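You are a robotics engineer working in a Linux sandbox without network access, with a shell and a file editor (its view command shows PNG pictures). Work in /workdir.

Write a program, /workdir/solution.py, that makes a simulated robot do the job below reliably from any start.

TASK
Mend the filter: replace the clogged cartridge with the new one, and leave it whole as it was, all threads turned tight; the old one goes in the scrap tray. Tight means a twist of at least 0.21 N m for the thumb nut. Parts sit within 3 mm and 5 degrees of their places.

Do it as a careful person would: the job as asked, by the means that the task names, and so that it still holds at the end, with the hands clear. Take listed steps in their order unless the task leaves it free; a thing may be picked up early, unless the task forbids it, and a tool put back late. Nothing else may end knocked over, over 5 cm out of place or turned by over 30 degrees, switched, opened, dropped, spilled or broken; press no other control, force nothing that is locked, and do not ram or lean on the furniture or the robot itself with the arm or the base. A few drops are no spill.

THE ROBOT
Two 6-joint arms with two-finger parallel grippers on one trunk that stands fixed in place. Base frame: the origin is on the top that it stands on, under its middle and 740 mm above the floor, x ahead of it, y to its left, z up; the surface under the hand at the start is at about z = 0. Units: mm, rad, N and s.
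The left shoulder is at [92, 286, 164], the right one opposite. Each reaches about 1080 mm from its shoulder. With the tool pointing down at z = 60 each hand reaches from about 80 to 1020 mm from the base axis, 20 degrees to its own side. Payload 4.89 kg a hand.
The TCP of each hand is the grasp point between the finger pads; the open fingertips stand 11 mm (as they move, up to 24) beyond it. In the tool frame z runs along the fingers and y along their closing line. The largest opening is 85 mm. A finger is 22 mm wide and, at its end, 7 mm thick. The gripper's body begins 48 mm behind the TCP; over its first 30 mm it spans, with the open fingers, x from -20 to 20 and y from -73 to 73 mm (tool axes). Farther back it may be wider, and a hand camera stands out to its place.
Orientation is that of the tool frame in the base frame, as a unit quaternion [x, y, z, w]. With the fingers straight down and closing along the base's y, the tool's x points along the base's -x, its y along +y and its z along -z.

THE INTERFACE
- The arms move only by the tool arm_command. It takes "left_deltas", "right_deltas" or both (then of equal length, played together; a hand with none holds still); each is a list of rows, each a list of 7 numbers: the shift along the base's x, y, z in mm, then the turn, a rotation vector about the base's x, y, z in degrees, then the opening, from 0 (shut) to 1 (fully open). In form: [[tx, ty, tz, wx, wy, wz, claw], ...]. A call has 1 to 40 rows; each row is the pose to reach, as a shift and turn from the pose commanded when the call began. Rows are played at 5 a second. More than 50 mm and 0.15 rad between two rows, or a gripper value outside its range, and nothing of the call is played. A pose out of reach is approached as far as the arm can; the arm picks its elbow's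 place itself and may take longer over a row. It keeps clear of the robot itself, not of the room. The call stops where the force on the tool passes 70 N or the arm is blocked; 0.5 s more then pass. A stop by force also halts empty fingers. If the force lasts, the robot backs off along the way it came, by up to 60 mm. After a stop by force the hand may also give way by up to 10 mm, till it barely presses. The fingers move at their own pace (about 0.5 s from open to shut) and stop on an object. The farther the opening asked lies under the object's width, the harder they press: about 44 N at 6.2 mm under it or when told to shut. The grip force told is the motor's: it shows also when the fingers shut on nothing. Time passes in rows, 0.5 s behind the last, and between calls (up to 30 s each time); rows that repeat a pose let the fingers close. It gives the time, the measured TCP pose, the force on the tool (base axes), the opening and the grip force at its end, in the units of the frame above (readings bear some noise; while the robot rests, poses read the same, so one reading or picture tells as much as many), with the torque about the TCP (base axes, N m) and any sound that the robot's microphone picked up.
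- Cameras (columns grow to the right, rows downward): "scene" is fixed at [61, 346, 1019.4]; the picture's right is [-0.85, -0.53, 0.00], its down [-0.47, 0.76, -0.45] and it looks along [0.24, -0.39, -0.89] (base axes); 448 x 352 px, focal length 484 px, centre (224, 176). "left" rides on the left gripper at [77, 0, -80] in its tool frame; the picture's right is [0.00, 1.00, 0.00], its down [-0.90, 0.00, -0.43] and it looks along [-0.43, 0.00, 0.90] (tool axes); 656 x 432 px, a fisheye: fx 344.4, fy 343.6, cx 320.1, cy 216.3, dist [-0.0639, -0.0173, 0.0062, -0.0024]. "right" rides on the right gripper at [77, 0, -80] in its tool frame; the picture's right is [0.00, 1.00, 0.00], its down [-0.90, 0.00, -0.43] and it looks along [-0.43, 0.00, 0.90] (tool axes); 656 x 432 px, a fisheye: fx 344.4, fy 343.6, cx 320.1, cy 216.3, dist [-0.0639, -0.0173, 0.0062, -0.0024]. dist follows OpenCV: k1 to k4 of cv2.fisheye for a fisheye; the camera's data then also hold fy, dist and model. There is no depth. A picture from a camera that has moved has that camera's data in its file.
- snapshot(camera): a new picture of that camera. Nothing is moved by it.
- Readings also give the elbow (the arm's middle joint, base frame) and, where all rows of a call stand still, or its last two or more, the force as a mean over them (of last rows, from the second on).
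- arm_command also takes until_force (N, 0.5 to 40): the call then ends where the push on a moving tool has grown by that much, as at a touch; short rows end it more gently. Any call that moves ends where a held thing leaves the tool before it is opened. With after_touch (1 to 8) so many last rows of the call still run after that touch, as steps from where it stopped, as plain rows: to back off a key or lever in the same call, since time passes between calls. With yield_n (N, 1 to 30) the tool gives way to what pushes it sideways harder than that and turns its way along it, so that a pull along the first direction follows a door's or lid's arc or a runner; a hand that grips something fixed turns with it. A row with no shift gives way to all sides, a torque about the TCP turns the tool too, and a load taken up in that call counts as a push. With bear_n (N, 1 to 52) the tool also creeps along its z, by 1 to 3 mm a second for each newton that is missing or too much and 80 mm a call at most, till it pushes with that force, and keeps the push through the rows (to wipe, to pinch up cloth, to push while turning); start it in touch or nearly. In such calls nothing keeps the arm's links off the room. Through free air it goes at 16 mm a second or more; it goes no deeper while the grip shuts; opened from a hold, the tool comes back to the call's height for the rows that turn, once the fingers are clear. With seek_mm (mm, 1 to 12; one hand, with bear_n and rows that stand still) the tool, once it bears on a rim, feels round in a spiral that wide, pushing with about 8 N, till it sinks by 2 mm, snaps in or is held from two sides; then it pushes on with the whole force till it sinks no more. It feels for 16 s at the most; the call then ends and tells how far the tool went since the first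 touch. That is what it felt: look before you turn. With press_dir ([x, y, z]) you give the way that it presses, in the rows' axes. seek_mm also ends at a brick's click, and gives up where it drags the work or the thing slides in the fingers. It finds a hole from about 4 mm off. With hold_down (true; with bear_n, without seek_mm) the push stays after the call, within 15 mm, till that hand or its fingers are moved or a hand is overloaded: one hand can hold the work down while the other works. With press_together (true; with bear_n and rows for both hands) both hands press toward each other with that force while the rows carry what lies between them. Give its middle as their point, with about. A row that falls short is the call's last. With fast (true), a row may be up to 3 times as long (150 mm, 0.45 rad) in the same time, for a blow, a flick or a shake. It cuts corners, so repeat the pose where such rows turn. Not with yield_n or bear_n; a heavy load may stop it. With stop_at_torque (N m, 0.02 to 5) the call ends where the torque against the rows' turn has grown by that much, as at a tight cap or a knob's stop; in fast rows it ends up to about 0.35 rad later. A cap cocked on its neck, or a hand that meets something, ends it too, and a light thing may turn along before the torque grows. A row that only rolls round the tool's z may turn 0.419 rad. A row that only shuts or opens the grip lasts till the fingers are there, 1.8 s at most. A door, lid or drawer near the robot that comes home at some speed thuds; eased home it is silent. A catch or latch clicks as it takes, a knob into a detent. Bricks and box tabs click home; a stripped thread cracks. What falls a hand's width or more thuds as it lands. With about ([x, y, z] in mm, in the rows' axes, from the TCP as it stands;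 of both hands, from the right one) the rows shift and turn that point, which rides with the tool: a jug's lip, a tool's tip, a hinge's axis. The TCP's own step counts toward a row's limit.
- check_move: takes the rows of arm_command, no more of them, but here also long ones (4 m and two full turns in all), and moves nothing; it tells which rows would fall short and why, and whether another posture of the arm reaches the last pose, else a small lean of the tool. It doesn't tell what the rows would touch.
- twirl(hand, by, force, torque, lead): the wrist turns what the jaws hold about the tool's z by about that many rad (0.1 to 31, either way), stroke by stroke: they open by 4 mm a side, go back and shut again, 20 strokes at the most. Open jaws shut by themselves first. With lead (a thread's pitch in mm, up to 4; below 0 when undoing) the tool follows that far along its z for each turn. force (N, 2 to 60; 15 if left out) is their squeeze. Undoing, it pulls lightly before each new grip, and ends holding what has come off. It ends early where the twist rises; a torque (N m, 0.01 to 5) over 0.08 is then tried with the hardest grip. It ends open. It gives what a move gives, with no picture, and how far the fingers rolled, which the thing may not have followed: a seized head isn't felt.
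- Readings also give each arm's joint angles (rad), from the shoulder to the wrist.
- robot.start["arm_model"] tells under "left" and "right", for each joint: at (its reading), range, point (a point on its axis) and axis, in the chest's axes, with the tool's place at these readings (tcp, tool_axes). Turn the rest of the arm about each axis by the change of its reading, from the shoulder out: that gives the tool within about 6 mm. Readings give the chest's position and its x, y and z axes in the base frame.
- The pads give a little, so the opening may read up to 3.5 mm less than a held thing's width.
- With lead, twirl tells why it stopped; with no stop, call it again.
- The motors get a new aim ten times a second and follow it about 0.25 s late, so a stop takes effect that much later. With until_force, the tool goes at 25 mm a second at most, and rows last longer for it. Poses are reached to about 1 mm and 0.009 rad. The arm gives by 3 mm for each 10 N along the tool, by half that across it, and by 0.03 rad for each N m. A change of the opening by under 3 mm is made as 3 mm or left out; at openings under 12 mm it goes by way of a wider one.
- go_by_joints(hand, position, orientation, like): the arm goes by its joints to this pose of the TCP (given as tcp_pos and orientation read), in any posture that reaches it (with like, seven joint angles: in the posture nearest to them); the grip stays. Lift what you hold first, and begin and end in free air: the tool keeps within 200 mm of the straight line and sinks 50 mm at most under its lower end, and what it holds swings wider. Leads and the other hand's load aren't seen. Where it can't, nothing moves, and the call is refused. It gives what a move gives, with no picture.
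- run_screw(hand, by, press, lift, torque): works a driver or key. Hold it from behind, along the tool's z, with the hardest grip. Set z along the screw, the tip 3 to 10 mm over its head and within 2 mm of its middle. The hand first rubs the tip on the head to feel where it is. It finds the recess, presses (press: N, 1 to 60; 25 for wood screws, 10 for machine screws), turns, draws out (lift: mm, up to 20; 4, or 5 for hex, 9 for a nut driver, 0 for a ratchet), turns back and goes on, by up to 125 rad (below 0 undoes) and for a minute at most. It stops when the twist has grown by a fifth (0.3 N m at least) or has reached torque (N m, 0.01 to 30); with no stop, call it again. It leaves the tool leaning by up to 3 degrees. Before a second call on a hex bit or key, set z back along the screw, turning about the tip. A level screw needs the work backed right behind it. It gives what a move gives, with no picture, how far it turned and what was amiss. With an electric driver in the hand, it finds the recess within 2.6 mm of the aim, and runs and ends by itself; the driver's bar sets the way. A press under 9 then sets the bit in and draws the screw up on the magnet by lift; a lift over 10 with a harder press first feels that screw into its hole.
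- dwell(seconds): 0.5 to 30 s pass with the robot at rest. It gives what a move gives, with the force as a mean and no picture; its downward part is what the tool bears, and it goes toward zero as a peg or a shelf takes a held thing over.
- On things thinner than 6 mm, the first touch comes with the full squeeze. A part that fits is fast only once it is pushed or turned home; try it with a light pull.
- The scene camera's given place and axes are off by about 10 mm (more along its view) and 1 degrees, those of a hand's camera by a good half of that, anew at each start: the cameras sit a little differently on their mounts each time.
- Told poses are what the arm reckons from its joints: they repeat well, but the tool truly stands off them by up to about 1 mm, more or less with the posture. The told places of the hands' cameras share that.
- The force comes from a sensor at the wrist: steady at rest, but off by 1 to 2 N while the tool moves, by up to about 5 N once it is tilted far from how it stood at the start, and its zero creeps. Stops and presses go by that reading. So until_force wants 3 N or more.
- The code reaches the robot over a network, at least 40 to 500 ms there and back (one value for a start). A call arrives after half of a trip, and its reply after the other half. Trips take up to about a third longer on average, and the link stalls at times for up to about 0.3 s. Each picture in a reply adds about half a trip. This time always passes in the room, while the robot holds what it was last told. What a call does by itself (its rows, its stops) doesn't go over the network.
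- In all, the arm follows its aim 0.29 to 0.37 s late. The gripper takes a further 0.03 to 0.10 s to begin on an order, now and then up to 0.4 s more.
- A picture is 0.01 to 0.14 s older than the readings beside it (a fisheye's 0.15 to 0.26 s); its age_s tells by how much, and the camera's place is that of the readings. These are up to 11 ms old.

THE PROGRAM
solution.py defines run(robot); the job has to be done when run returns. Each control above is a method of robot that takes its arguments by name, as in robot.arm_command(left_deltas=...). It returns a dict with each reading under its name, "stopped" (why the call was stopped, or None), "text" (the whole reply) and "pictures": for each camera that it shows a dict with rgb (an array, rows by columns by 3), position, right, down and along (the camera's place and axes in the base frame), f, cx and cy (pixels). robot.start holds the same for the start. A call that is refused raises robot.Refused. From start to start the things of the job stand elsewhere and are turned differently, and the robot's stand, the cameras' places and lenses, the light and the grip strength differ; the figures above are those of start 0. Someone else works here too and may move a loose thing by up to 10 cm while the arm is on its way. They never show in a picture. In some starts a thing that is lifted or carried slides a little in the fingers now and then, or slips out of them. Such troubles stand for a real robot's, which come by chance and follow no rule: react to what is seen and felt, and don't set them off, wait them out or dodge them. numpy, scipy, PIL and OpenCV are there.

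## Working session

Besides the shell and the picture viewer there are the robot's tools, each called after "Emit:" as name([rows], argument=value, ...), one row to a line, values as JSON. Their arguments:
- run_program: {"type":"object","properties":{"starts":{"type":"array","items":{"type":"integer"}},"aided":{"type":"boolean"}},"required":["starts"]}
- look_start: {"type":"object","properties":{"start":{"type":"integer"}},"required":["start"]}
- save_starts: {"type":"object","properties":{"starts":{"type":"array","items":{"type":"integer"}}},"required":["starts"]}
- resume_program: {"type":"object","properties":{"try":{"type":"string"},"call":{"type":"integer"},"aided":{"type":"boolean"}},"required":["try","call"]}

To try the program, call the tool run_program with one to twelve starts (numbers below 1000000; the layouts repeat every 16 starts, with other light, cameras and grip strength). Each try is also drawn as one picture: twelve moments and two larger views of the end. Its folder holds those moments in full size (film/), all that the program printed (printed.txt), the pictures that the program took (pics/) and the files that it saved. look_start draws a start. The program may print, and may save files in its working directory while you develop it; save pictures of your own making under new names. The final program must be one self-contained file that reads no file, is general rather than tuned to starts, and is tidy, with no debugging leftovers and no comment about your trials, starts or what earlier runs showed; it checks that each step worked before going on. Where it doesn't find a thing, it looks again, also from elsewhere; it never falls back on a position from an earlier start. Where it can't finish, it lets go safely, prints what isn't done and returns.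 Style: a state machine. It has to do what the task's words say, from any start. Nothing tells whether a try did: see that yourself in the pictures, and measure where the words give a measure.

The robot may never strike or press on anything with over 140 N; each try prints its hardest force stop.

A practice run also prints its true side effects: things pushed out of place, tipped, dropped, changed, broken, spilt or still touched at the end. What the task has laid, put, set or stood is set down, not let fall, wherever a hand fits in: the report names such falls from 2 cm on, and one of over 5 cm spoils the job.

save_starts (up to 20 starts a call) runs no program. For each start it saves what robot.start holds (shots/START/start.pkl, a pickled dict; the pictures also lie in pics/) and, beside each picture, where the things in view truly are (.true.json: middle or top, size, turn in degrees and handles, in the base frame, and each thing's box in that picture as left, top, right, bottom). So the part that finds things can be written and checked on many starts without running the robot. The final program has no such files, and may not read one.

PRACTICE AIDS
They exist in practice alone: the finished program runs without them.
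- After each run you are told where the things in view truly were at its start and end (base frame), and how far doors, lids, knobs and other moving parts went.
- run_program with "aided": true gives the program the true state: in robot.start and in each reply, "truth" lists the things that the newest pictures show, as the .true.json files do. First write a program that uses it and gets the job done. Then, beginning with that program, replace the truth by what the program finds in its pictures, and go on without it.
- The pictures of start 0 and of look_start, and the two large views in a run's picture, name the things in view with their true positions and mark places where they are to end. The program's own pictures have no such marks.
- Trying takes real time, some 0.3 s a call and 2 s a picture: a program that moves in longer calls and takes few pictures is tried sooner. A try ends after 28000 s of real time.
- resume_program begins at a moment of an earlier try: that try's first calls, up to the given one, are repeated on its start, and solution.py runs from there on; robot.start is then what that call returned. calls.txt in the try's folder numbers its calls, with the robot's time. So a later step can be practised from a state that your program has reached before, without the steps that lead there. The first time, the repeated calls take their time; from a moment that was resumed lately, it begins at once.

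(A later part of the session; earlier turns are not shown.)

View /workdir/pics/v.png

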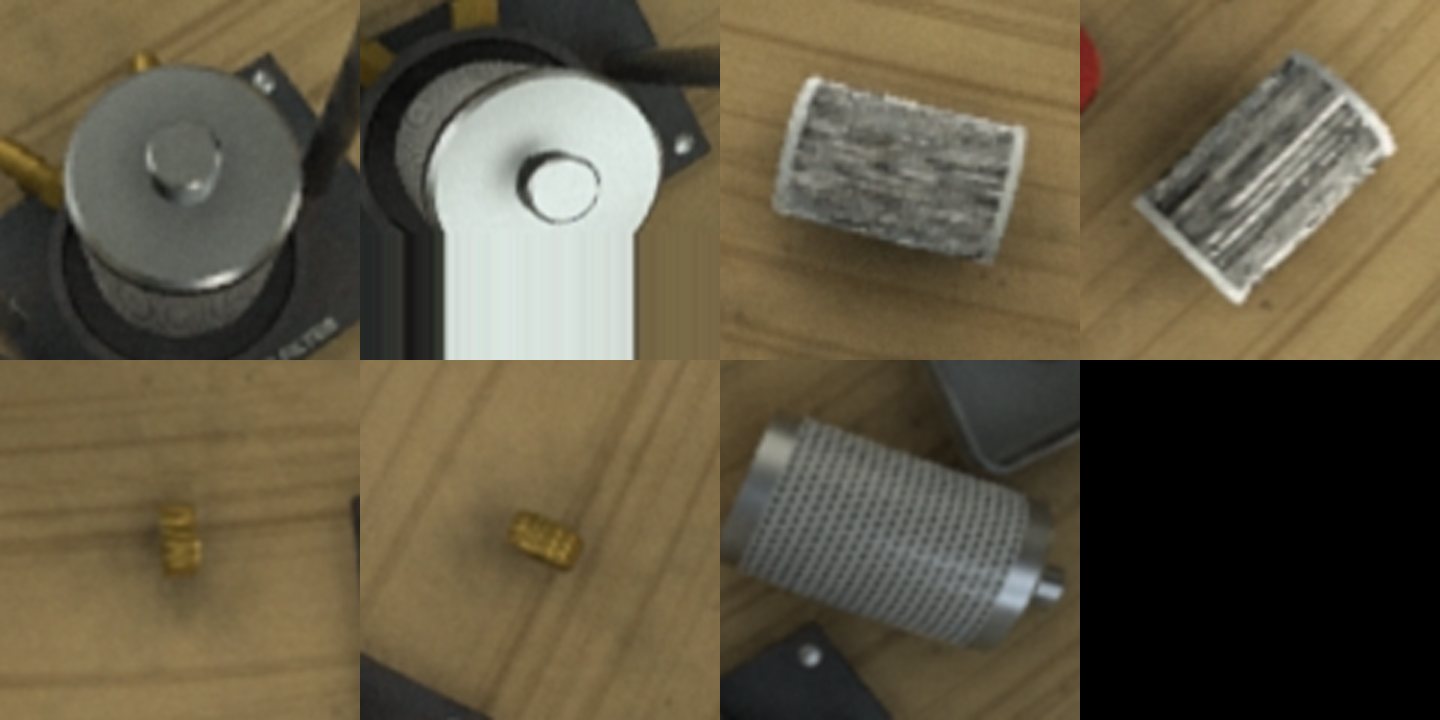

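```bash
cd /workdir && wc -l src/*.py && cat src/a_geometry.py src/b_things.py
```

```text
  124 src/a_geometry.py
   76 src/b_things.py
  254 src/c_vision.py
   59 src/d_table.py
  146 src/e_hand.py
  211 src/f_plan.py
  546 src/g_job.py
 1416 total
"""Mend the water filter: strip it, scrap the clogged cartridge, and rebuild it round the new one.

The left hand does the work and looks through its own camera. Lengths are in mm, angles in
degrees, and the place of a thing is the middle of its foot in the base frame.
"""
from collections import deque
from copy import copy
from dataclasses import dataclass, replace
from enum import Enum, auto
from functools import cache
from itertools import product

import cv2
import numpy as np
from scipy.spatial.transform import Rotation

UP = np.array([0.0, 0.0, 1.0])


# ---------------------------------------------------------------------------- geometry

def unit(v):
    return v / np.maximum(np.linalg.norm(v, axis=-1, keepdims=True), 1e-9)


def spin(x=0.0, y=0.0, z=0.0):
    return Rotation.from_rotvec([x, y, z], degrees=True).as_matrix()


def heading(axes):
    """The turn about the vertical, read off the y axis."""
    return float(np.degrees(np.arctan2(-axes[0, 1], axes[1, 1])))


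def lean(axes):
    return float(np.degrees(np.arccos(min(axes[2, 2], 1.0))))


def wrap(angle, period=360.0):
    return (angle + period / 2) % period - period / 2


def apart(a, b):
    """Level distance."""
    return np.linalg.norm(np.asarray(a)[..., :2] - np.asarray(b)[..., :2], axis=-1)


def lattice(*spans, step):
    """Points that fill a rectangle or a box, its faces included."""
    ticks = [np.linspace(a, b, int(np.ceil(abs(b - a) / step)) + 1) for a, b in spans]
    return np.stack(np.meshgrid(*ticks, indexing="ij"), -1).reshape(-1, len(spans))


def circle(radius, z, count, y=0.0):
    a = np.linspace(0, 2 * np.pi, count, endpoint=False)
    return np.column_stack([radius * np.cos(a), y + radius * np.sin(a), np.full(count, float(z))])


class Shape:
    """A solid in its own frame.

    drums: (y, radius, bottom, top); boxes: (half x, half y, bottom, top);
    rings: (y, radius, z), the rims of holes and chamfers; wall: the thickness of boxes that are open on top.
    """

    def __init__(self, drums=(), boxes=(), rings=(), wall=np.inf):
        self.drums, self.boxes, self.rings = drums, boxes, rings
        pieces = []
        for a, b, low, high in boxes:
            box = lattice((-a, a), (-b, b), (low, high), step=4)
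            pieces.append(box[(abs(box[:, :2]) > (a - wall, b - wall)).any(1) | (box[:, 2] == low)])
        for y, radius, low, high in drums:
            pieces += [circle(r, z, int(1.6 * r) + 1, y) for r in np.arange(radius, 0, -4)
                       for z in np.linspace(low, high, 2 if r < radius else int((high - low) / 4) + 2)]
        self.cloud = np.vstack(pieces)
        self.origin, self.axes = np.zeros(3), np.eye(3)

    def tipped(self, tip, waist):
        """The solid tipped about y, resting on z = 0 with its axis' point at the waist over the origin."""
        shape = copy(self)
        shape.axes = spin(y=tip)
        shape.origin = -np.array([waist * shape.axes[0, 2], 0, (self.cloud @ shape.axes[2]).min()])
        shape.cloud = shape.origin + self.cloud @ shape.axes.T
        return shape

    def holds(self, points):
        x, y, z = np.moveaxis(points, -1, 0)
        inside = np.zeros(x.shape, bool)
        for c, radius, low, high in self.drums:
            inside |= (np.hypot(x, y - c) < radius - 0.1) & (z > low + 0.1) & (z < high - 0.1)
        for a, b, low, high in self.boxes:
            inside |= (abs(x) < a - 0.1) & (abs(y) < b - 0.1) & (z > low + 0.1) & (z < high - 0.1)
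        return inside

    def edges(self, eye, step=2.0):
        """Points on the edges and outlines that show from eye, with their directions."""
        rings, lines, eye = list(self.rings), [], (eye - self.origin) @ self.axes
        for y, radius, low, high in self.drums:
            rings += [(y, radius, low), (y, radius, high)]
            away = np.hypot(eye[0], eye[1] - y)
            if away > radius:
                for side in (-1, 1):
                    a = np.arctan2(eye[1] - y, eye[0]) + side * np.arccos(radius / away)
                    at = radius * np.cos(a), y + radius * np.sin(a)
                    lines.append(((*at, low), (*at, high), 2 * step))
        for a, b, low, high in self.boxes:
            for z in (low, high):
                corners = [(a, b, z), (-a, b, z), (-a, -b, z), (a, -b, z)]
                lines += [(corners[k - 1], corners[k], step) for k in range(4)]
        points, directions = [], []
        for y, radius, z in rings:
            points.append(circle(radius, z, max(16, int(2 * np.pi * radius / step)), y))
            directions.append(unit(np.cross(UP, points[-1] - [0, y, z])))
        for start, end, spacing in lines:
            run = np.subtract(end, start)
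            count = max(1, int(np.linalg.norm(run) / spacing))
            points.append(start + np.outer((np.arange(count) + 0.5) / count, run))
            directions.append(np.tile(unit(run), (count, 1)))
        points, directions = np.vstack(points), np.vstack(directions)
        rays = points[:, None] + unit(eye - points)[:, None] * np.geomspace(0.5, 220, 48)[:, None]
        shown = ~self.holds(rays).any(1)
        return self.origin + points[shown] @ self.axes.T, directions[shown] @ self.axes.T


# ---------------------------------------------------------------------------- the things

def fingertip(opening):
    """How far the fingertips stand beyond the TCP."""
    return float(np.interp(opening, [20, 28, 40, 52, 70, 85], [24.4, 24.0, 22.9, 20.9, 16.5, 11.4]))


@dataclass(frozen=True, eq=False)
class Kind:
    """What a thing looks like and how it is held."""
    shape: Shape
    tint: tuple             # log red/green and log blue/green against the table's wood
    spread: tuple           # how far the tint may stray
    spots: np.ndarray       # points that show the tint from above
    period: float = 0.0     # the turn after which it looks the same; 0 if it is round
    width: float = 0.0      # between the pads
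    grip: float = 0.0       # the TCP's height over the foot
    gap: float = 0.0        # the opening to come down with
    rests: tuple = ()       # how far it may be tipped after a fall
    waist: tuple = ()       # the height and the width at which it is taken then
    flank: tuple = ()       # the tint and spread that it shows then, if they differ
    tip: float = 0.0

    @property
    def round(self):
        return not self.period

    @property
    def pads(self):
        """How far the part of the pads that grips lies beyond the TCP."""
        return fingertip(self.width) - 12


@cache
def tipped(kind, tip):
    """A kind of thing as it lies after a fall; its top points along x."""
    if not tip:
        return kind
    height, width = kind.waist
    shape = kind.shape.tipped(tip, height)
    cloud = shape.cloud[(abs(shape.cloud[:, 1]) < 0.3 * width) & (shape.cloud[:, 2] > 0.7 * shape.cloud[:, 2].max())]
    spots = 0.8 * cloud[::len(cloud) // 16] + 0.2 * cloud.mean(0)
    period = 0 if tip == 180 else 180 if np.isclose(2 * height, kind.shape.cloud[:, 2].max()) else 360
    grip = (shape.origin + height * shape.axes[:, 2])[2] + fingertip(width) - 12
    return Kind(shape, *(kind.flank or (kind.tint, kind.spread)), spots, period, width, grip, min(width + 22, 85), tip=tip)


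STUD_Y = 62.0
STUD_TOP = 199.0
YOKE_SPOTS = lattice((-7, 7), (-42, 42), (12, 12), step=14)
GREY = (-0.175, 0.34), (0.07, 0.10)
CARTRIDGE = Shape(drums=[(0, 26, 0, 80)], rings=[(0, 6.9, 80), (0, 6.9, 0)])

NUT = Kind(Shape(drums=[(0, 13.1, 0, 13)], rings=[(0, 2.8, 13), (0, 3.2, 0)]), (0.04, -0.40), (0.08, 0.13),
           circle(8, 13, 10), width=27.5, grip=25.5, gap=46, rests=(90,), waist=(6.5, 27.5),
           flank=((0.04, -0.40), (0.10, 0.17)))
YOKE = Kind(Shape(boxes=[(12, 76, 0, 12)], rings=[(STUD_Y, 3.5, 12), (-STUD_Y, 3.5, 12)]), (0.08, -0.74), (0.10, 0.22),
            YOKE_SPOTS, period=180, width=24, grip=25, gap=46)
BELL = Kind(Shape(drums=[(0, 38.8, 1, 126.5), (0, 15.6, 128, 147.7)]), (-0.45, 0.73), (0.20, 0.20),
            circle(28, 128, 12), width=32, grip=154, gap=56, rests=(90,), waist=(108, 77))
SCREEN = Kind(Shape(drums=[(0, 30.9, 0, 105), (0, 8.4, 107, 122)]), *GREY,
              circle(22, 107, 12), width=18, grip=134, gap=44, rests=(90,), waist=(76, 61))
CAP = Kind(Shape(drums=[(0, 24, 1, 5.2), (0, 10.7, 5.2, 20.1)]), (0.82, 0.24), (0.25, 0.15),
           circle(17, 5, 12), width=22, grip=32, gap=46, rests=(132, 180), waist=(3, 47))
NEW = Kind(CARTRIDGE, *GREY, circle(17, 80, 12), width=51, grip=78, gap=74, rests=(90,), waist=(40, 51))
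CLOGGED = replace(NEW, tint=(0.14, -0.10), spread=(0.06, 0.09), flank=((0.25, -0.05), (0.15, 0.2)))
TRAY = Kind(Shape(boxes=[(63, 53, 3, 30)], wall=6),
            *GREY, lattice((-45, 45), (-36, 36), (15, 15), step=24), period=180)
FILTER = Kind(Shape(drums=[(STUD_Y, 13.5, 185, 197.1), (-STUD_Y, 13.5, 185, 197.1), (0, 39, 28, 149.8)],
                    boxes=[(12, 75.8, 173, 185), (54.8, 79.6, 0, 5)],
                    rings=[(STUD_Y, 2.95, 197.1), (-STUD_Y, 2.95, 197.1)]),
              YOKE.tint, YOKE.spread, YOKE_SPOTS + 173 * UP, period=180)
FRAME = Shape(drums=[(STUD_Y, 7, 0, STUD_TOP), (-STUD_Y, 7, 0, STUD_TOP), (0, 6, 0, 113), (0, 46, 0, 32)],
              boxes=[(55, 80, 0, 6), (85, 40, 0, 24)])
```

```bash
cd /workdir && cat src/c_vision.py
```

```text
# ---------------------------------------------------------------------------- seeing

def sample(image, pixels):
    flat = pixels.reshape(-1, 2).astype(np.float32)
    table = np.resize(flat, (len(flat) // 4096 + 1, 4096, 2) if len(flat) > 4096 else (1, max(len(flat), 1), 2))
    values = cv2.remap(image, table, None, cv2.INTER_LINEAR, borderMode=cv2.BORDER_CONSTANT)
    return values.reshape(-1, *image.shape[2:])[:len(flat)].reshape(*pixels.shape[:-1], *image.shape[2:])


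def told_axes(picture):
    return Rotation.from_matrix(np.column_stack([picture[k] for k in ("right", "down", "along")])).as_matrix()


class Camera:
    """What is learnt about the hand camera: the error of its mount and the wood's tint in its light."""

    def __init__(self, picture, tcp, axes):
        self.to_tcp = (tcp - picture["position"]) @ told_axes(picture)
        self.to_tool = told_axes(picture).T @ axes
        self.mount = np.zeros(6)
        self.woods = []


class View:
    """One fisheye picture, with the hand's pose when it was taken."""

    def __init__(self, camera, picture, tcp, opening):
        self.camera, self.picture, self.told = camera, picture, told_axes(picture)
        self.tcp, self.axes = tcp, self.told @ camera.to_tool
        rgb = picture["rgb"].astype(np.float32) / 255
        self.lab = cv2.GaussianBlur(cv2.cvtColor(rgb, cv2.COLOR_RGB2Lab), (0, 0), 0.8)
        self.open = np.zeros(rgb.shape[:2], np.float32)
        cv2.circle(self.open, (int(picture["cx"]), int(picture["cy"])), 322, 1.0, -1)
        self.open[:3] = self.open[-3:] = 0
        half, tip = opening / 2, fingertip(opening)
        finger = [(half, tip + 1), (half + 10, tip + 1), (half + 16, tip - 42), (half, tip - 42)]
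        linkage = [(half - 2, tip - 40), (half + 24, tip - 36), (73, -66), (60, -90), (5, -90)]
        for side in (-1, 1):
            for outline, depth in ((finger, 12), (linkage, 20)):
                corners = [(x, side * y, z) for y, z in outline for x in (-depth, depth)]
                self.paint(self.open, self.tcp + np.array(corners) @ self.axes.T, 0.0)

        light = np.log(cv2.GaussianBlur(rgb, (0, 0), 1.2) + 0.02)
        tint = light[..., [0, 2]] - light[..., [1]]
        self.lit = light.mean(-1) > -2.4
        warm = (self.open > 0) & self.lit & (tint[..., 0] > tint[..., 1] + 0.25)
        if warm.any():
            camera.woods.append(np.median(tint[warm], axis=0))
        self.tint = tint - np.median(camera.woods or [np.zeros(2)], axis=0).astype(np.float32)

    def eye(self, mount=None):
        mount = self.camera.mount if mount is None else mount
        return self.tcp + self.told @ (mount[:3] - self.camera.to_tcp)

    def project(self, points, mount=None):
        mount, lens = self.camera.mount if mount is None else mount, self.picture
        q = (points - self.eye(mount)) @ (self.told @ spin(*mount[3:]))
        r = np.maximum(np.hypot(q[..., 0], q[..., 1]), 1e-6)
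        angle = np.minimum(np.arctan2(r, q[..., 2]), 1.4)
        scale = angle * np.polyval([*lens["dist"][::-1], 1.0], angle ** 2) / r
        return np.stack([lens["cx"] + lens["f"] * q[..., 0] * scale,
                         lens["cy"] + lens["fy"] * q[..., 1] * scale], -1)

    def paint(self, image, points, value, rim=0):
        """Fill the outline of a convex set of points."""
        hull = cv2.convexHull(np.round(self.project(points)).astype(np.int32))
        cv2.fillConvexPoly(image, hull, value)
        if rim:
            cv2.polylines(image, [hull], True, value, 2 * rim)

    def likeness(self, tint, spread):
        stray = (((self.tint - np.float32(tint)) / np.float32(spread)) ** 2).sum(-1)
        return np.exp(-0.5 * stray) * self.lit * self.open

    def shows(self, point):
        return sample(self.open, self.project(point[None]))[0] > 0.99

    def wood(self):
        return cv2.medianBlur((self.likeness((0, 0), (0.05, 0.09)) > 0.25).astype(np.uint8), 7)

    def bare(self, points):
        """The share of the points in sight that show bare wood."""
        pixels = self.project(points)
        shown = sample(self.open, pixels) > 0.99
        return (sample(self.wood(), pixels)[shown].sum() + 1) / (shown.sum() + 1)

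    def tinted(self, kind, spots):
        """How well the spots (last but one axis) show the kind's tint, from 0 to 1."""
        pixels = self.project(spots)
        shown = np.maximum(sample(self.open, pixels).sum(-1), 0.6 * spots.shape[-2])
        return sample(self.likeness(kind.tint, kind.spread), pixels).sum(-1) / shown

    def stands_out(self, kind, place, axes):
        """Whether the kind's tint ends at the thing's outline."""
        halo = np.zeros_like(self.open)
        points = place + kind.shape.cloud @ axes.T
        self.paint(halo, points, 1.0, rim=12)
        self.paint(halo, points, 0.0, rim=4)
        return (halo * self.likeness(kind.tint, kind.spread)).sum() < 0.45 * (halo * self.open).sum()

    def outlined(self, points, directions):
        """How well the picture's edges run along the given ones (last but one axis), up to 1."""
        gx, gy = (cv2.Sobel(self.lab, cv2.CV_32F, *order, scale=0.125) for order in ((1, 0), (0, 1)))
        xx, yy, xy = (cv2.GaussianBlur((a * b).sum(-1), (0, 0), 1.5) for a, b in ((gx, gx), (gy, gy), (gx, gy)))
        grain = np.dstack([yy - xx, -2 * xy]) * (self.open / (xx + yy + 2.0))[..., None]
        pixels = self.project(points)
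        tx, ty = np.moveaxis(unit(self.project(points + directions) - pixels), -1, 0)
        return (sample(grain, pixels) * np.stack([tx * tx - ty * ty, 2 * tx * ty], -1)).sum(-1).mean(-1)

    def match(self, points, directions, reach):
        """The best edge within reach pixels of each point: its place, normal and weight, and if it could show."""
        pixels = self.project(points)
        along = unit(self.project(points + 0.5 * directions) - pixels)
        normal = along[:, ::-1] * [1, -1]
        steps = np.arange(-reach - 1.5, reach + 1.6, 0.5)
        across = pixels[:, None] + steps[:, None] * normal[:, None]
        profile = sum(sample(self.lab, across + k * along[:, None]) for k in (-1.5, 0, 1.5)) / 3
        slope = np.linalg.norm(profile[:, 2:] - profile[:, :-2], axis=2)
        slope *= sample(self.open, across[:, 1:-1]) > 0.99
        before, middle, after, steps = slope[:, :-2], slope[:, 1:-1], slope[:, 2:], steps[2:-2]
        peak = (middle > before) & (middle >= after) & (before > 0) & (after > 0)
        merit = peak * middle / (middle + 4) * np.exp(-0.5 * (steps / reach) ** 2)
        best = np.arange(len(merit)), merit.argmax(1)
        a, b, c = before[best], middle[best], after[best]
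        offset = steps[best[1]] + 0.25 * np.clip((a - c) / np.minimum(a - 2 * b + c, -1e-6), -1, 1)
        shown = sample(self.open, pixels) > 0.99
        return pixels + offset[:, None] * normal, normal, shown * peak[best] * b * b / (b * b + 6), shown


@dataclass
class Sighting:
    kind: Kind
    place: np.ndarray
    axes: np.ndarray
    quality: float          # the share of the outline that is met by an edge
    evidence: float         # the points of the outline that are met, against those that aren't
    tinted: float
    mount: np.ndarray

    @property
    def sure(self):
        return self.quality > 0.36 and self.tinted > 0.5


def fit(views, kind, place, axes, slack, mount_slack=(0,) * 6, reaches=(8, 6, 4, 3, 2, 2)):
    """Fit a thing's edges to the pictures.

    slack: how far it may shift along and turn about its own axes; mount_slack: the same for the camera.
    """
    sigma = np.array([*slack, *mount_slack], float)
    free = np.flatnonzero(sigma)
    prior = 4 / sigma[free] ** 2
    change = np.zeros(12)

    def pose(c):
        return place + axes @ c[:3], axes @ spin(*c[3:6]), views[0].camera.mount + c[6:]

    def misses(c):
        p, r, mount = pose(c)
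        return np.concatenate([((view.project(p + points @ r.T, mount) - pixels) * normal).sum(1)
                               for view, points, pixels, normal, *_ in matches])

    camera, told = views[0].camera, views[0].camera.mount
    for reach in reaches:
        p, r, camera.mount = pose(change)
        matches = []
        for view in views:
            points, directions = kind.shape.edges((view.eye() - p) @ r)
            matches.append((view, points, *view.match(p + points @ r.T, directions @ r.T, reach), directions))
        camera.mount = told
        weight, shown, directions = (np.concatenate([m[k] for m in matches]) for k in (4, 5, 6))
        miss = misses(change)
        slopes = np.column_stack([(misses(change + 0.05 * np.eye(12)[k]) - miss) / 0.05 for k in free])
        step = np.zeros(len(free))
        for _ in range(4):
            trust = weight / (1 + (3 * (miss + slopes @ step) / reach) ** 2) ** 2
            step = -np.linalg.solve(slopes.T @ (trust[:, None] * slopes) + np.diag(prior),
                                    slopes.T @ (trust * miss) + prior * change[free])
        change[free] += step
    p, r, mount = pose(change)
    ways = np.column_stack([directions[:, 0] ** 2, 1 - directions[:, 0] ** 2])
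    met = weight * np.exp(-0.5 * misses(change) ** 2)
    quality = np.sqrt((met @ ways / np.maximum(shown @ ways, 0.4 * ways.sum(0))).prod())
    tinted = max(view.tinted(kind, p + kind.spots @ r.T) for view in views)
    return Sighting(kind, p, r, quality, (met - 0.3 * shown).sum(), tinted, mount)


def measure(view, kind, place, turn):
    """A thing's pose from close by; level and at the given height, unless the picture says otherwise."""
    roll = 0 if kind.round else 3
    flat = fit([view], kind, place, spin(z=turn), (6, 6, 0, 0, 0, roll))
    free = fit([view], kind, flat.place, flat.axes, (3, 3, 4, 0 if kind.tip else 3, 3, roll), reaches=(4, 3, 2, 2))
    seen = flat if abs(free.place[2] - place[2]) < 2 and lean(free.axes) < 4 else free
    return seen if seen.sure else None


def around(centre, radius):
    """Places to try within radius of centre, at its height."""
    return centre + lattice((-radius, radius), (-radius, radius), (0, 0), step=2.5)


def guesses(view, kind, places, count=4):
    """The likeliest level poses of a thing at one of the places, best first."""
    core = kind.spots if kind.round else circle(5, kind.spots[:, 2].max(), 4)
    places = places[view.tinted(kind, places[:, None] + core[::1 + len(core) // 6]) > 0.3]
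    points, directions = kind.shape.edges(1e4 * UP, step=4.0)
    top = points[:, 2] > (0 if kind.tip else kind.spots[0, 2] - 8)
    points, directions = (edge[top][::1 + top.sum() // 90] for edge in (points, directions))
    turns = np.array([spin(z=a) for a in np.linspace(0, kind.period, 1 if kind.round else 45, endpoint=False)])
    spots = np.einsum("tij,sj->tsi", turns, kind.spots)
    tinted = np.array([view.tinted(kind, places[:, None] + s) for s in spots])
    t, k = np.unravel_index(np.argsort(-tinted, axis=None)[:12000], tinted.shape)
    score = tinted[t, k] * view.outlined(places[k, None] + np.einsum("nij,sj->nsi", turns[t], points),
                                         np.einsum("nij,sj->nsi", turns[t], directions))
    found = []
    while len(found) < count and score.size and score.max() > 0.05:
        best = score.argmax()
        found.append((places[k[best]], turns[t[best]]))
        score[apart(places[k], places[k[best]]) < 15] = 0
    return found


def sightings(view, kind, places):
    """Sure sightings of a thing at or near one of the places."""
    slack = (10, 10, 0, 0, 0, 0 if kind.round else 5)
    poses = guesses(view, kind, places)
    if kind.period == 360:      # its body may lie there the other way round
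        middle = kind.shape.origin + kind.shape.axes[:, 2] * np.mean(kind.shape.drums[0][2:])
        poses += [(place + 2 * middle[0] * axes[:, 0], axes @ spin(z=180)) for place, axes in poses]
    seen = [fit([view], kind, *pose, slack, reaches=(5, 3, 2, 2)) for pose in poses]
    return [s for s in seen if s.sure and view.stands_out(kind, s.place, s.axes)]


def spot_filter(view, centre, radius):
    """Where the whole filter seems to stand in one picture; its height takes up the mount's error."""
    seen = [fit([view], FILTER, *guess, (15, 15, 15, 1, 1, 5), reaches=(12, 10, 8, 6, 4, 3, 2))
            for guess in guesses(view, FILTER, around(centre, radius), count=2)]
    return max((s for s in seen if s.sure and s.quality > 0.5), key=lambda s: s.quality, default=None)


def gauge_filter(far, near, rough):
    """The filter's pose and the camera's mount, from pictures taken from all four sides."""
    seen = [spot_filter(view, rough.place * [1, 1, 0], 45) for view in near]
    if not all(seen):
        return None
    yokes = np.array([s.place + s.axes @ (185 * UP) for s in seen])
    centre = yokes.mean(0) * [1, 1, 0]
    errors = [(yoke - centre - 185 * UP) @ view.told for yoke, view in zip(yokes, near)]
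    near[0].camera.mount = near[0].camera.mount - np.append(np.mean(errors, axis=0), [0, 0, 0])
    whole = fit(far + near, FILTER, centre, spin(z=wrap(heading(seen[0].axes), 180)), (3, 3, 0, 0, 0, 3),
                (4, 4, 4, 1, 1, 1), reaches=(8, 6, 4, 3, 3, 2, 2))
    return whole if whole.quality > 0.55 else None
```

```bash
cd /workdir && cat src/d_table.py
```

```text
# ---------------------------------------------------------------------------- room on the table

class Table:
    """A map of how high things stand. What hasn't been seen to be empty counts as tall."""
    CELL = 4.0
    TALL = 270.0
    X, Y = np.arange(-40, 760, CELL), np.arange(-480, 640, CELL)

    def __init__(self):
        self.cells = np.stack(np.meshgrid(self.X, self.Y, [0.0], indexing="ij"), -1)[:, :, 0]
        self.ground = np.full(self.cells.shape[:2], self.TALL, np.float32)
        self.beyond, self.wall = np.zeros(self.ground.shape, bool), self.X[-1]

    def index(self, points):
        i = np.round((points[..., :2] - self.cells[0, 0, :2]) / self.CELL).astype(int)
        return tuple(np.moveaxis(np.clip(i, 0, np.subtract(self.ground.shape, 1)), -1, 0))

    def carve(self, view):
        """The space in front of bare wood is empty."""
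        wood = cv2.erode(view.wood(), np.ones((3, 3), np.uint8)).astype(np.float32)
        for z in np.arange(0, self.TALL, 15):
            high = self.ground > z
            empty = sample(wood, view.project(self.cells[high] + z * UP)) > 0.99
            self.ground[high] = np.where(empty, z, self.ground[high])

    def find_edges(self):
        """Ahead the table ends at a wall. Past its left edge nothing stands, and nothing can be put."""
        bare = self.cells * (self.ground == 0)[..., None]
        self.wall, edge = (np.percentile(bare[..., axis].max(axis), 70) for axis in (0, 1))
        self.beyond = (self.cells[..., :2] > (self.wall - 16, edge - 16)).any(-1)
        self.ground[self.beyond] = 1

    def grown(self, heights, margin):
        size = 2 * int(round(margin / self.CELL)) + 1
        return cv2.dilate(heights, cv2.getStructuringElement(cv2.MORPH_ELLIPSE, (size, size)))

    def distance_to(self, cells):
        return self.CELL * cv2.distanceTransform((~cells).astype(np.uint8), cv2.DIST_L2, 5)

    def stamp(self, points):
        heights = np.zeros_like(self.ground)
        np.maximum.at(heights, self.index(points), points[:, 2])
        return cv2.morphologyEx(heights, cv2.MORPH_CLOSE, np.ones((3, 3), np.uint8))

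    def explain(self, points):
        """Take a known thing and its blind spots out of the ground map."""
        self.ground[self.grown(self.stamp(points), 20) > 0] = 0

    def block(self, points):
        """Keep off a spot where something unknown may stand."""
        self.ground = np.maximum(self.ground, self.stamp(points + 30 * UP))

    def fence(self, centre, radius):
        self.ground[apart(self.cells, centre) < radius] = self.TALL

    def heights(self, points):
        return np.maximum(self.ground, self.stamp(points))
```

```bash
cd /workdir && cat src/e_hand.py src/f_plan.py
```

```text
# ---------------------------------------------------------------------------- moving

class Trouble(Exception):
    """Something didn't go as it should."""


@dataclass(frozen=True)
class Pose:
    """The TCP's place, the hand's turn about the vertical and about its closing line, and its opening."""
    place: np.ndarray
    yaw: float = 0.0
    pitch: float = 0.0
    gap: float = 85.0

    @property
    def axes(self):
        return spin(z=self.yaw) @ spin(y=-self.pitch) @ np.diag([-1.0, 1.0, -1.0])

    @property
    def wrist(self):
        return self.place - 242 * self.axes[:, 2]

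    def but(self, **changes):
        return replace(self, **changes)

    def raised(self, by):
        return self.but(place=self.place + by * UP)

    def at(self, z):
        return self.raised(z - self.place[2])

    def way_to(self, end, step, turn):
        shift, yaw, pitch = end.place - self.place, end.yaw - self.yaw, end.pitch - self.pitch
        count = int(np.ceil(max(1, np.linalg.norm(shift) / step, np.hypot(yaw, pitch) / turn)))
        return [Pose(self.place + s * shift, self.yaw + s * yaw, self.pitch + s * pitch, end.gap)
                for s in np.arange(1, count + 1) / count]


class Hand:
    """One arm, moved by absolute poses."""
    ROLL = 165.0            # how far the wrist may roll each way
    QUICK_ROLL = 22.0       # a row that only rolls

    def __init__(self, robot, side):
        self.robot, self.side, self.reply = robot, side, robot.start
        model = robot.start["arm_model"][side]
        self.base = np.add(robot.start["chest position"], model["point"][0])
        self.aside = np.subtract(model["tcp"], model["point"][0]) @ model["axis"][1]
        self.aim = Pose(self.tcp)
        self.adrift = np.zeros(3, bool)
        self.adopt()

    def read(self, name):
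        return np.array(self.reply[f"{self.side}_{name}"], float)

    @property
    def tcp(self):
        return self.read("tcp_pos")

    @property
    def axes(self):
        return Rotation.from_quat(self.read("orientation")).as_matrix()

    def swing(self, place):
        """The arm's heading with the hand at a place: there the wrist is in the middle of its roll."""
        x, y, _ = place - self.base
        return np.degrees(np.arctan2(y, x) - np.arcsin(np.clip(self.aside / np.hypot(x, y), -1, 1)))

    def unwound(self, pose):
        middle = self.swing(pose.place)
        return pose.but(yaw=middle + wrap(pose.yaw - middle))

    def at_ease(self, pose):
        """Whether the wrist is clear of the arm's base and of the ends of its roll."""
        return apart(pose.wrist, self.base) > 220 and abs(pose.yaw - self.swing(pose.place)) < 150

    def adopt(self):
        """Take the measured pose for the commanded one, as the robot does after a stop."""
        self.aim_axes = self.axes
        yaw = heading(self.axes)
        ahead, _, up = spin(z=-yaw) @ self.axes[:, 2]
        self.aim = self.unwound(Pose(self.tcp, yaw, np.degrees(np.arctan2(ahead, -up)), self.aim.gap))

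    def way(self, poses, step, turn):
        return [pose for a, b in zip([self.aim, *poses], poses) for pose in a.way_to(b, step, turn)]

    def rows(self, way):
        turns = Rotation.from_matrix([pose.axes @ self.aim_axes.T for pose in way]).as_rotvec(degrees=True)
        for before, turn in zip(turns, turns[1:]):      # go on past half a turn, not back
            if np.linalg.norm(turn - before) > 180:
                turn -= 360 * unit(turn)
        rows = [[*(pose.place - self.aim.place), *turn, pose.gap / 85] for pose, turn in zip(way, turns)]
        return {f"{self.side}_deltas": np.array(rows).tolist()}

    def reaches(self, *poses):
        return "fall short" not in self.robot.check_move(**self.rows(self.way(poses, 100, 30)))["text"]

    def move(self, *poses, step=40.0, turn=7.5, rest=0, **guard):
        """Pass through the poses; true if the guard (a force or a torque) ended the move."""
        way = self.way(poses, step, turn) + [poses[-1]] * rest
        for first in range(0, len(way), 40):
            part = way[first:first + 40]
            self.reply = self.robot.arm_command(**self.rows(part), **guard)
            self.aim, self.aim_axes = part[-1], part[-1].axes
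            stop = self.reply["stopped"] or ("out of reach" if "out of reach" in self.reply["text"] else "")
            if "until_force" in guard and "asked" in stop:
                self.aim, self.adrift[2] = self.aim.at(self.tcp[2]), True
                return True
            if stop:
                self.adopt()
                if "asked" in stop:
                    return True
                self.adrift[:] = True
                raise Trouble(stop)
        return False

    def feel_down(self, z):
        """Come straight down, slowly; true at a touch."""
        return self.move(self.aim.at(z), step=8, rest=1, until_force=7)

    def rise(self, z):
        """Go straight up, gently at first, and make good in free air what a stop has left unknown."""
        gentle = self.aim.way_to(self.aim.at(min(z, self.aim.place[2] + 30)), 10, 1)
        self.move(*gentle, self.aim.at(z), step=25, rest=1)
        self.aim = self.aim.but(place=np.where(self.adrift, self.tcp, self.aim.place))
        self.adrift[:] = False

    def set_gap(self, gap):
        self.move(self.aim.but(gap=gap), rest=2)

    def seek(self):
        """Feel round for the hole that a held thing has just missed."""
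        self.reply = self.robot.arm_command(**self.rows([self.aim] * 3), bear_n=8, seek_mm=4)
        self.adopt()
        self.adrift[:] = True

    def grips(self, hold):
        return self.aim.gap == 0 and abs(self.read("opening") - hold.width) < 4

    def twists(self, poses):
        """The torque about the vertical, read as each of the poses is reached."""
        for pose in poses:
            self.move(pose)
            yield self.read("moment")[2]


# ---------------------------------------------------------------------------- planning

@dataclass(frozen=True)
class Hold:
    """How a thing sits in the fingers."""
    angle: float            # the hand's yaw less the thing's turn
    pitch: float            # the hand's pitch when the thing rests
    offset: np.ndarray      # the thing's foot in the tool's frame
    width: float
    gap: float

    @classmethod
    def plain(cls, kind, angle, lean=0.0, along=0.0):
        """The usual hold, or one that leans from it or lies farther along a fallen thing.

        A fallen thing is taken so that a quarter turn of the hand can right it.
        """
        pitch = lean + (0 if not kind.tip else 30 if angle else -60)
        pads = np.array([along, 0, kind.grip - kind.pads])
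        if kind.tip:        # the fingers' corners have to clear the table before and after that turn
            pads = np.maximum(pads, [16 + kind.shape.cloud[:, 0].min(), 0, 18])
        else:
            pads[2] += np.abs(spin(y=pitch)[2]) @ [11, 0, 12] - 12
        return cls(angle, pitch, kind.pads * UP - pads @ Pose(UP, angle, pitch).axes, kind.width, kind.gap)

    @property
    def axes(self):
        """The tool's axes in the thing's frame."""
        return Pose(UP, self.angle, self.pitch).axes

    def pose(self, place, turn):
        pose = Pose(place, turn + self.angle, self.pitch, self.gap)
        return pose.but(place=place - pose.axes @ self.offset)


@dataclass(eq=False)
class Thing:
    name: str
    upright: Kind
    seat: np.ndarray = None         # its place in the filter
    place: np.ndarray = None        # where it was last seen or put
    turn: float = 45.0
    tip: float = 0.0
    hold: Hold = None
    barred: tuple = ()              # the hand's poses that have failed where it is now
    in_the_way: bool = False
    fell: bool = False              # it has dropped, and not been set down since

    @property
    def kind(self):
        return tipped(self.upright, self.tip)

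    def cloud(self):
        return self.place + self.kind.shape.cloud @ spin(z=self.turn).T

    def footprint(self, place, turn):
        return place + (self.kind.shape.cloud * [1, 1, 0]) @ spin(z=turn).T

    def cloud_in_hand(self):
        return self.hold.offset + self.kind.shape.cloud @ self.hold.axes

    def grasp_pose(self):
        return self.hold.pose(self.place, self.turn)

    def allows(self, pose):
        return all(abs(wrap(pose.yaw - bad.yaw)) + 3 * abs(pose.pitch - bad.pitch) > 50 for bad in self.barred)

    def move_to(self, place, turn):
        if self.place is not None and np.linalg.norm(place - self.place) > 10:
            self.barred, self.in_the_way = (), False
        self.place, self.turn = place, turn

    def note(self, seen):
        self.tip, period = seen.kind.tip, seen.kind.period
        self.move_to(seen.place, self.turn + (period and wrap(heading(seen.axes) - self.turn, period)))

    def righted(self):
        """The held thing once the hand has turned it up to its next rest, or as far towards that as it can."""
        rest = max(tip for tip in (0, *self.upright.rests) if tip < self.tip)
        after, hold = replace(self, tip=max(rest, self.tip - 95)), self.hold
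        turned = replace(hold, pitch=hold.pitch + (self.tip - after.tip) * (-1 if hold.angle else 1))
        shift = self.kind.shape.origin @ hold.axes - after.kind.shape.origin @ turned.axes
        return replace(after, hold=replace(turned, offset=hold.offset + shift))


@cache
def underside(gap):
    """The fingers, their knuckles, the gripper's body and its camera, seen from below in the tool's frame."""
    half, tip = gap / 2, fingertip(gap)
    plates = [((-11, 11), (half, half + 12), tip), ((-18, 18), (half, half + 28), tip - 36),
              ((-20, 20), (0, 73), -48), ((40, 105), (0, 28), -65)]
    side = np.vstack([lattice(x, y, (z, z), step=6) for x, y, z in plates])
    return np.vstack([side, side * [1, -1, 1], *(circle(43, z, 40) for z in range(-78, -200, -20))])


class Planner:
    """Chooses poses that keep the hand and its load clear of the given obstacles and of all else on the table."""

    def __init__(self, hand, table, obstacles, load):
        self.hand, self.table, self.load = hand, table, load
        self.heights = table.heights(obstacles)
        last_resort = np.minimum(self.heights, STUD_TOP + 6) * (self.heights > 34)     # low things can be felt for
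        self.layers = [table.grown(last_resort, 4), *(table.grown(self.heights, margin) for margin in (4, 8, 16))]

    def body(self, pose):
        """The underside of the hand, of the wrist's three housings and of the forearm's end."""
        ahead, side, _ = spin(z=self.hand.swing(pose.wrist)).T
        middle = pose.wrist + 100 * unit(np.cross(side, pose.axes[:, 2]))
        forearm = [middle + 127 * side + along * (UP - ahead) for along in (0, 50, 100, 150)]
        arm = np.vstack([at + circle(50, -52, 24) for at in (pose.wrist, middle, *forearm)])
        arm = arm[(arm[:, 0] > 170) | (arm[:, 2] < STUD_TOP)]       # the robot keeps clear of itself
        return np.vstack([pose.place + underside(pose.gap) @ pose.axes.T, arm])

    def room(self, pose):
        """How many of the margins the pose keeps."""
        points = self.body(pose)
        index = self.table.index(points)
        if points[:, 0].max() > self.table.wall - 10:
            return 0
        return sum((layer[index] < points[:, 2]).all() for layer in self.layers)

    def route(self, end):
        """The way over everything to above a pose: straight up, across with the hand upright, and into its lean."""
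        start = self.hand.aim
        route = [start, start.but(pitch=0), end.but(pitch=0), end]
        height = 0.0
        for pose in (p.at(0) for a, b in zip(route, route[1:]) for p in (a, *a.way_to(b, 16, 10))):
            points = np.vstack([*(self.body(pose.but(gap=gap)) for gap in (0, 85)), pose.place + self.load @ pose.axes.T])
            under = np.maximum(self.layers[-1][self.table.index(points)], STUD_TOP)
            height = max(height, (under + 15 - points[:, 2]).max())
        start_height, end_height = (max(height, pose.place[2]) for pose in (start, end))
        return [pose.at(z) for pose, z in zip(route, (start_height, start_height, end_height, end_height))]

    def in_reach(self, pose, leeway=0.0):
        """Whether the hand can get to the pose, with so much to spare towards the other arm."""
        if not self.room(pose):
            return False
        way = [*self.route(pose), pose]
        return self.hand.reaches(*way, *(p.but(place=p.place - [0, leeway, 0]) for p in (pose, way[-2])))

    def best(self, thing, place, options):
        """Of (drawback, hold, turn) options at a place, the hold and turn that serve best and are in reach."""
        rated = []
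        for drawback, hold, turn in options:
            pose = self.hand.unwound(hold.pose(place, turn))
            room = self.hand.at_ease(pose) and self.room(pose)
            if room:
                rated.append(((room == 1, drawback, -room), pose, hold, turn))
        rated.sort(key=lambda entry: entry[0])
        return next(((hold, turn) for _, pose, hold, turn in rated[:30] if self.in_reach(pose)), None)

    @staticmethod
    def turns(kind, turn):
        """The turns that are as good as the given one, the nearest first."""
        step = 15 if kind.round else 360 if kind.tip else kind.period
        return [turn + wrap(more) for more in sorted(range(0, 360, step), key=lambda more: abs(wrap(more)))]

    def grasp(self, thing):
        """A hold for the thing where it rests, and the thing's turn to go with it."""
        kind = thing.kind
        angles, leans, shifts = (0,) if kind.round else (-90,), (0, -10, 10, -20, 20, -35, 35), (0,)
        if kind.tip:
            angles, leans = (180, 0), (*leans, -50, 60)
            shifts = np.arange(0, min(kind.shape.cloud[:, 0].min() + 16, -1), -22)
        holds = [(abs(lean) - shift / 3, Hold.plain(kind, angle, lean, shift))
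                 for angle in angles for lean in leans for shift in shifts]
        return self.best(thing, thing.place, [
            (drawback, hold, turn) for turn in self.turns(kind, thing.turn) for drawback, hold in holds
            if -72 < hold.pitch < 45 and thing.allows(hold.pose(thing.place, turn))])

    def landing(self, thing, place, turn):
        """The place and turn at which the held thing can be put down there."""
        option = self.best(thing, place, [(0, thing.hold, turn) for turn in self.turns(thing.kind, turn)])
        return option and (place, option[1])

    def parking(self, thing, spare):
        """A roomy place and turn on the table, well within reach, with little to fall on along the way there.

        The screen falls over most easily and needs the most room; with spare, the roomiest spot is left for it.
        """
        table, kind, near = self.table, thing.kind, thing.seat
        if not -72 < thing.hold.pitch < 45:
            return None
        holds = thing.hold, Hold.plain(kind, thing.hold.angle)
        free, open_air = (table.distance_to(table.beyond | (self.heights > z)) for z in (0, 60))
        spots = table.cells[free > 30][::5]
        spots = spots[abs(apart(spots, self.hand.base) - 530) < 200]
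        air = np.minimum(open_air, free + 70)[table.index(spots)]
        air = np.minimum(air, 330 - abs(apart(spots, self.hand.base) - 500))
        way = near + (spots - near)[:, None] * np.linspace(0, 1, 40)[:, None]
        cost = apart(spots, near) * (0.08 + 0.2 * (free[table.index(way)] < 25).mean(1))
        cost -= air * (1.0 if kind is SCREEN else 0.3)
        if spare:
            cost += np.maximum(160 - apart(spots, spots[air.argmax()]), 0)
        foot = np.unique(np.round(kind.shape.cloud / 6) * [6, 6, 0], axis=0)
        turns = np.arange(-180, 180, 15.0)
        clear = np.array([free[table.index(spots[:, None] + foot @ spin(z=turn).T)].min(1) for turn in turns])
        roll = abs(wrap(turns + thing.hold.angle - self.hand.swing(near)))[:, None]
        merit = np.where(clear > 12, 1.5 * np.minimum(clear, 60) - cost - 0.02 * roll, -np.inf)
        order = list(zip(*np.unravel_index(np.argsort(-merit, axis=None)[:30000], merit.shape)))
        for margins, (t, k) in product((4, 2), order):
            if np.isinf(merit[t, k]):
                continue
            poses = [self.hand.unwound(hold.pose(spots[k], turns[t])) for hold in holds]
            if all(self.hand.at_ease(pose) and self.room(pose) >= margins for pose in poses):
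                if all(self.in_reach(pose, leeway=20) for pose in poses[:2 if kind.tip else 1]):
                    return spots[k], turns[t]
                merit[np.ix_(abs(wrap(turns - turns[t])) < 50, apart(spots, spots[k]) < 60)] = -np.inf
        return None
```

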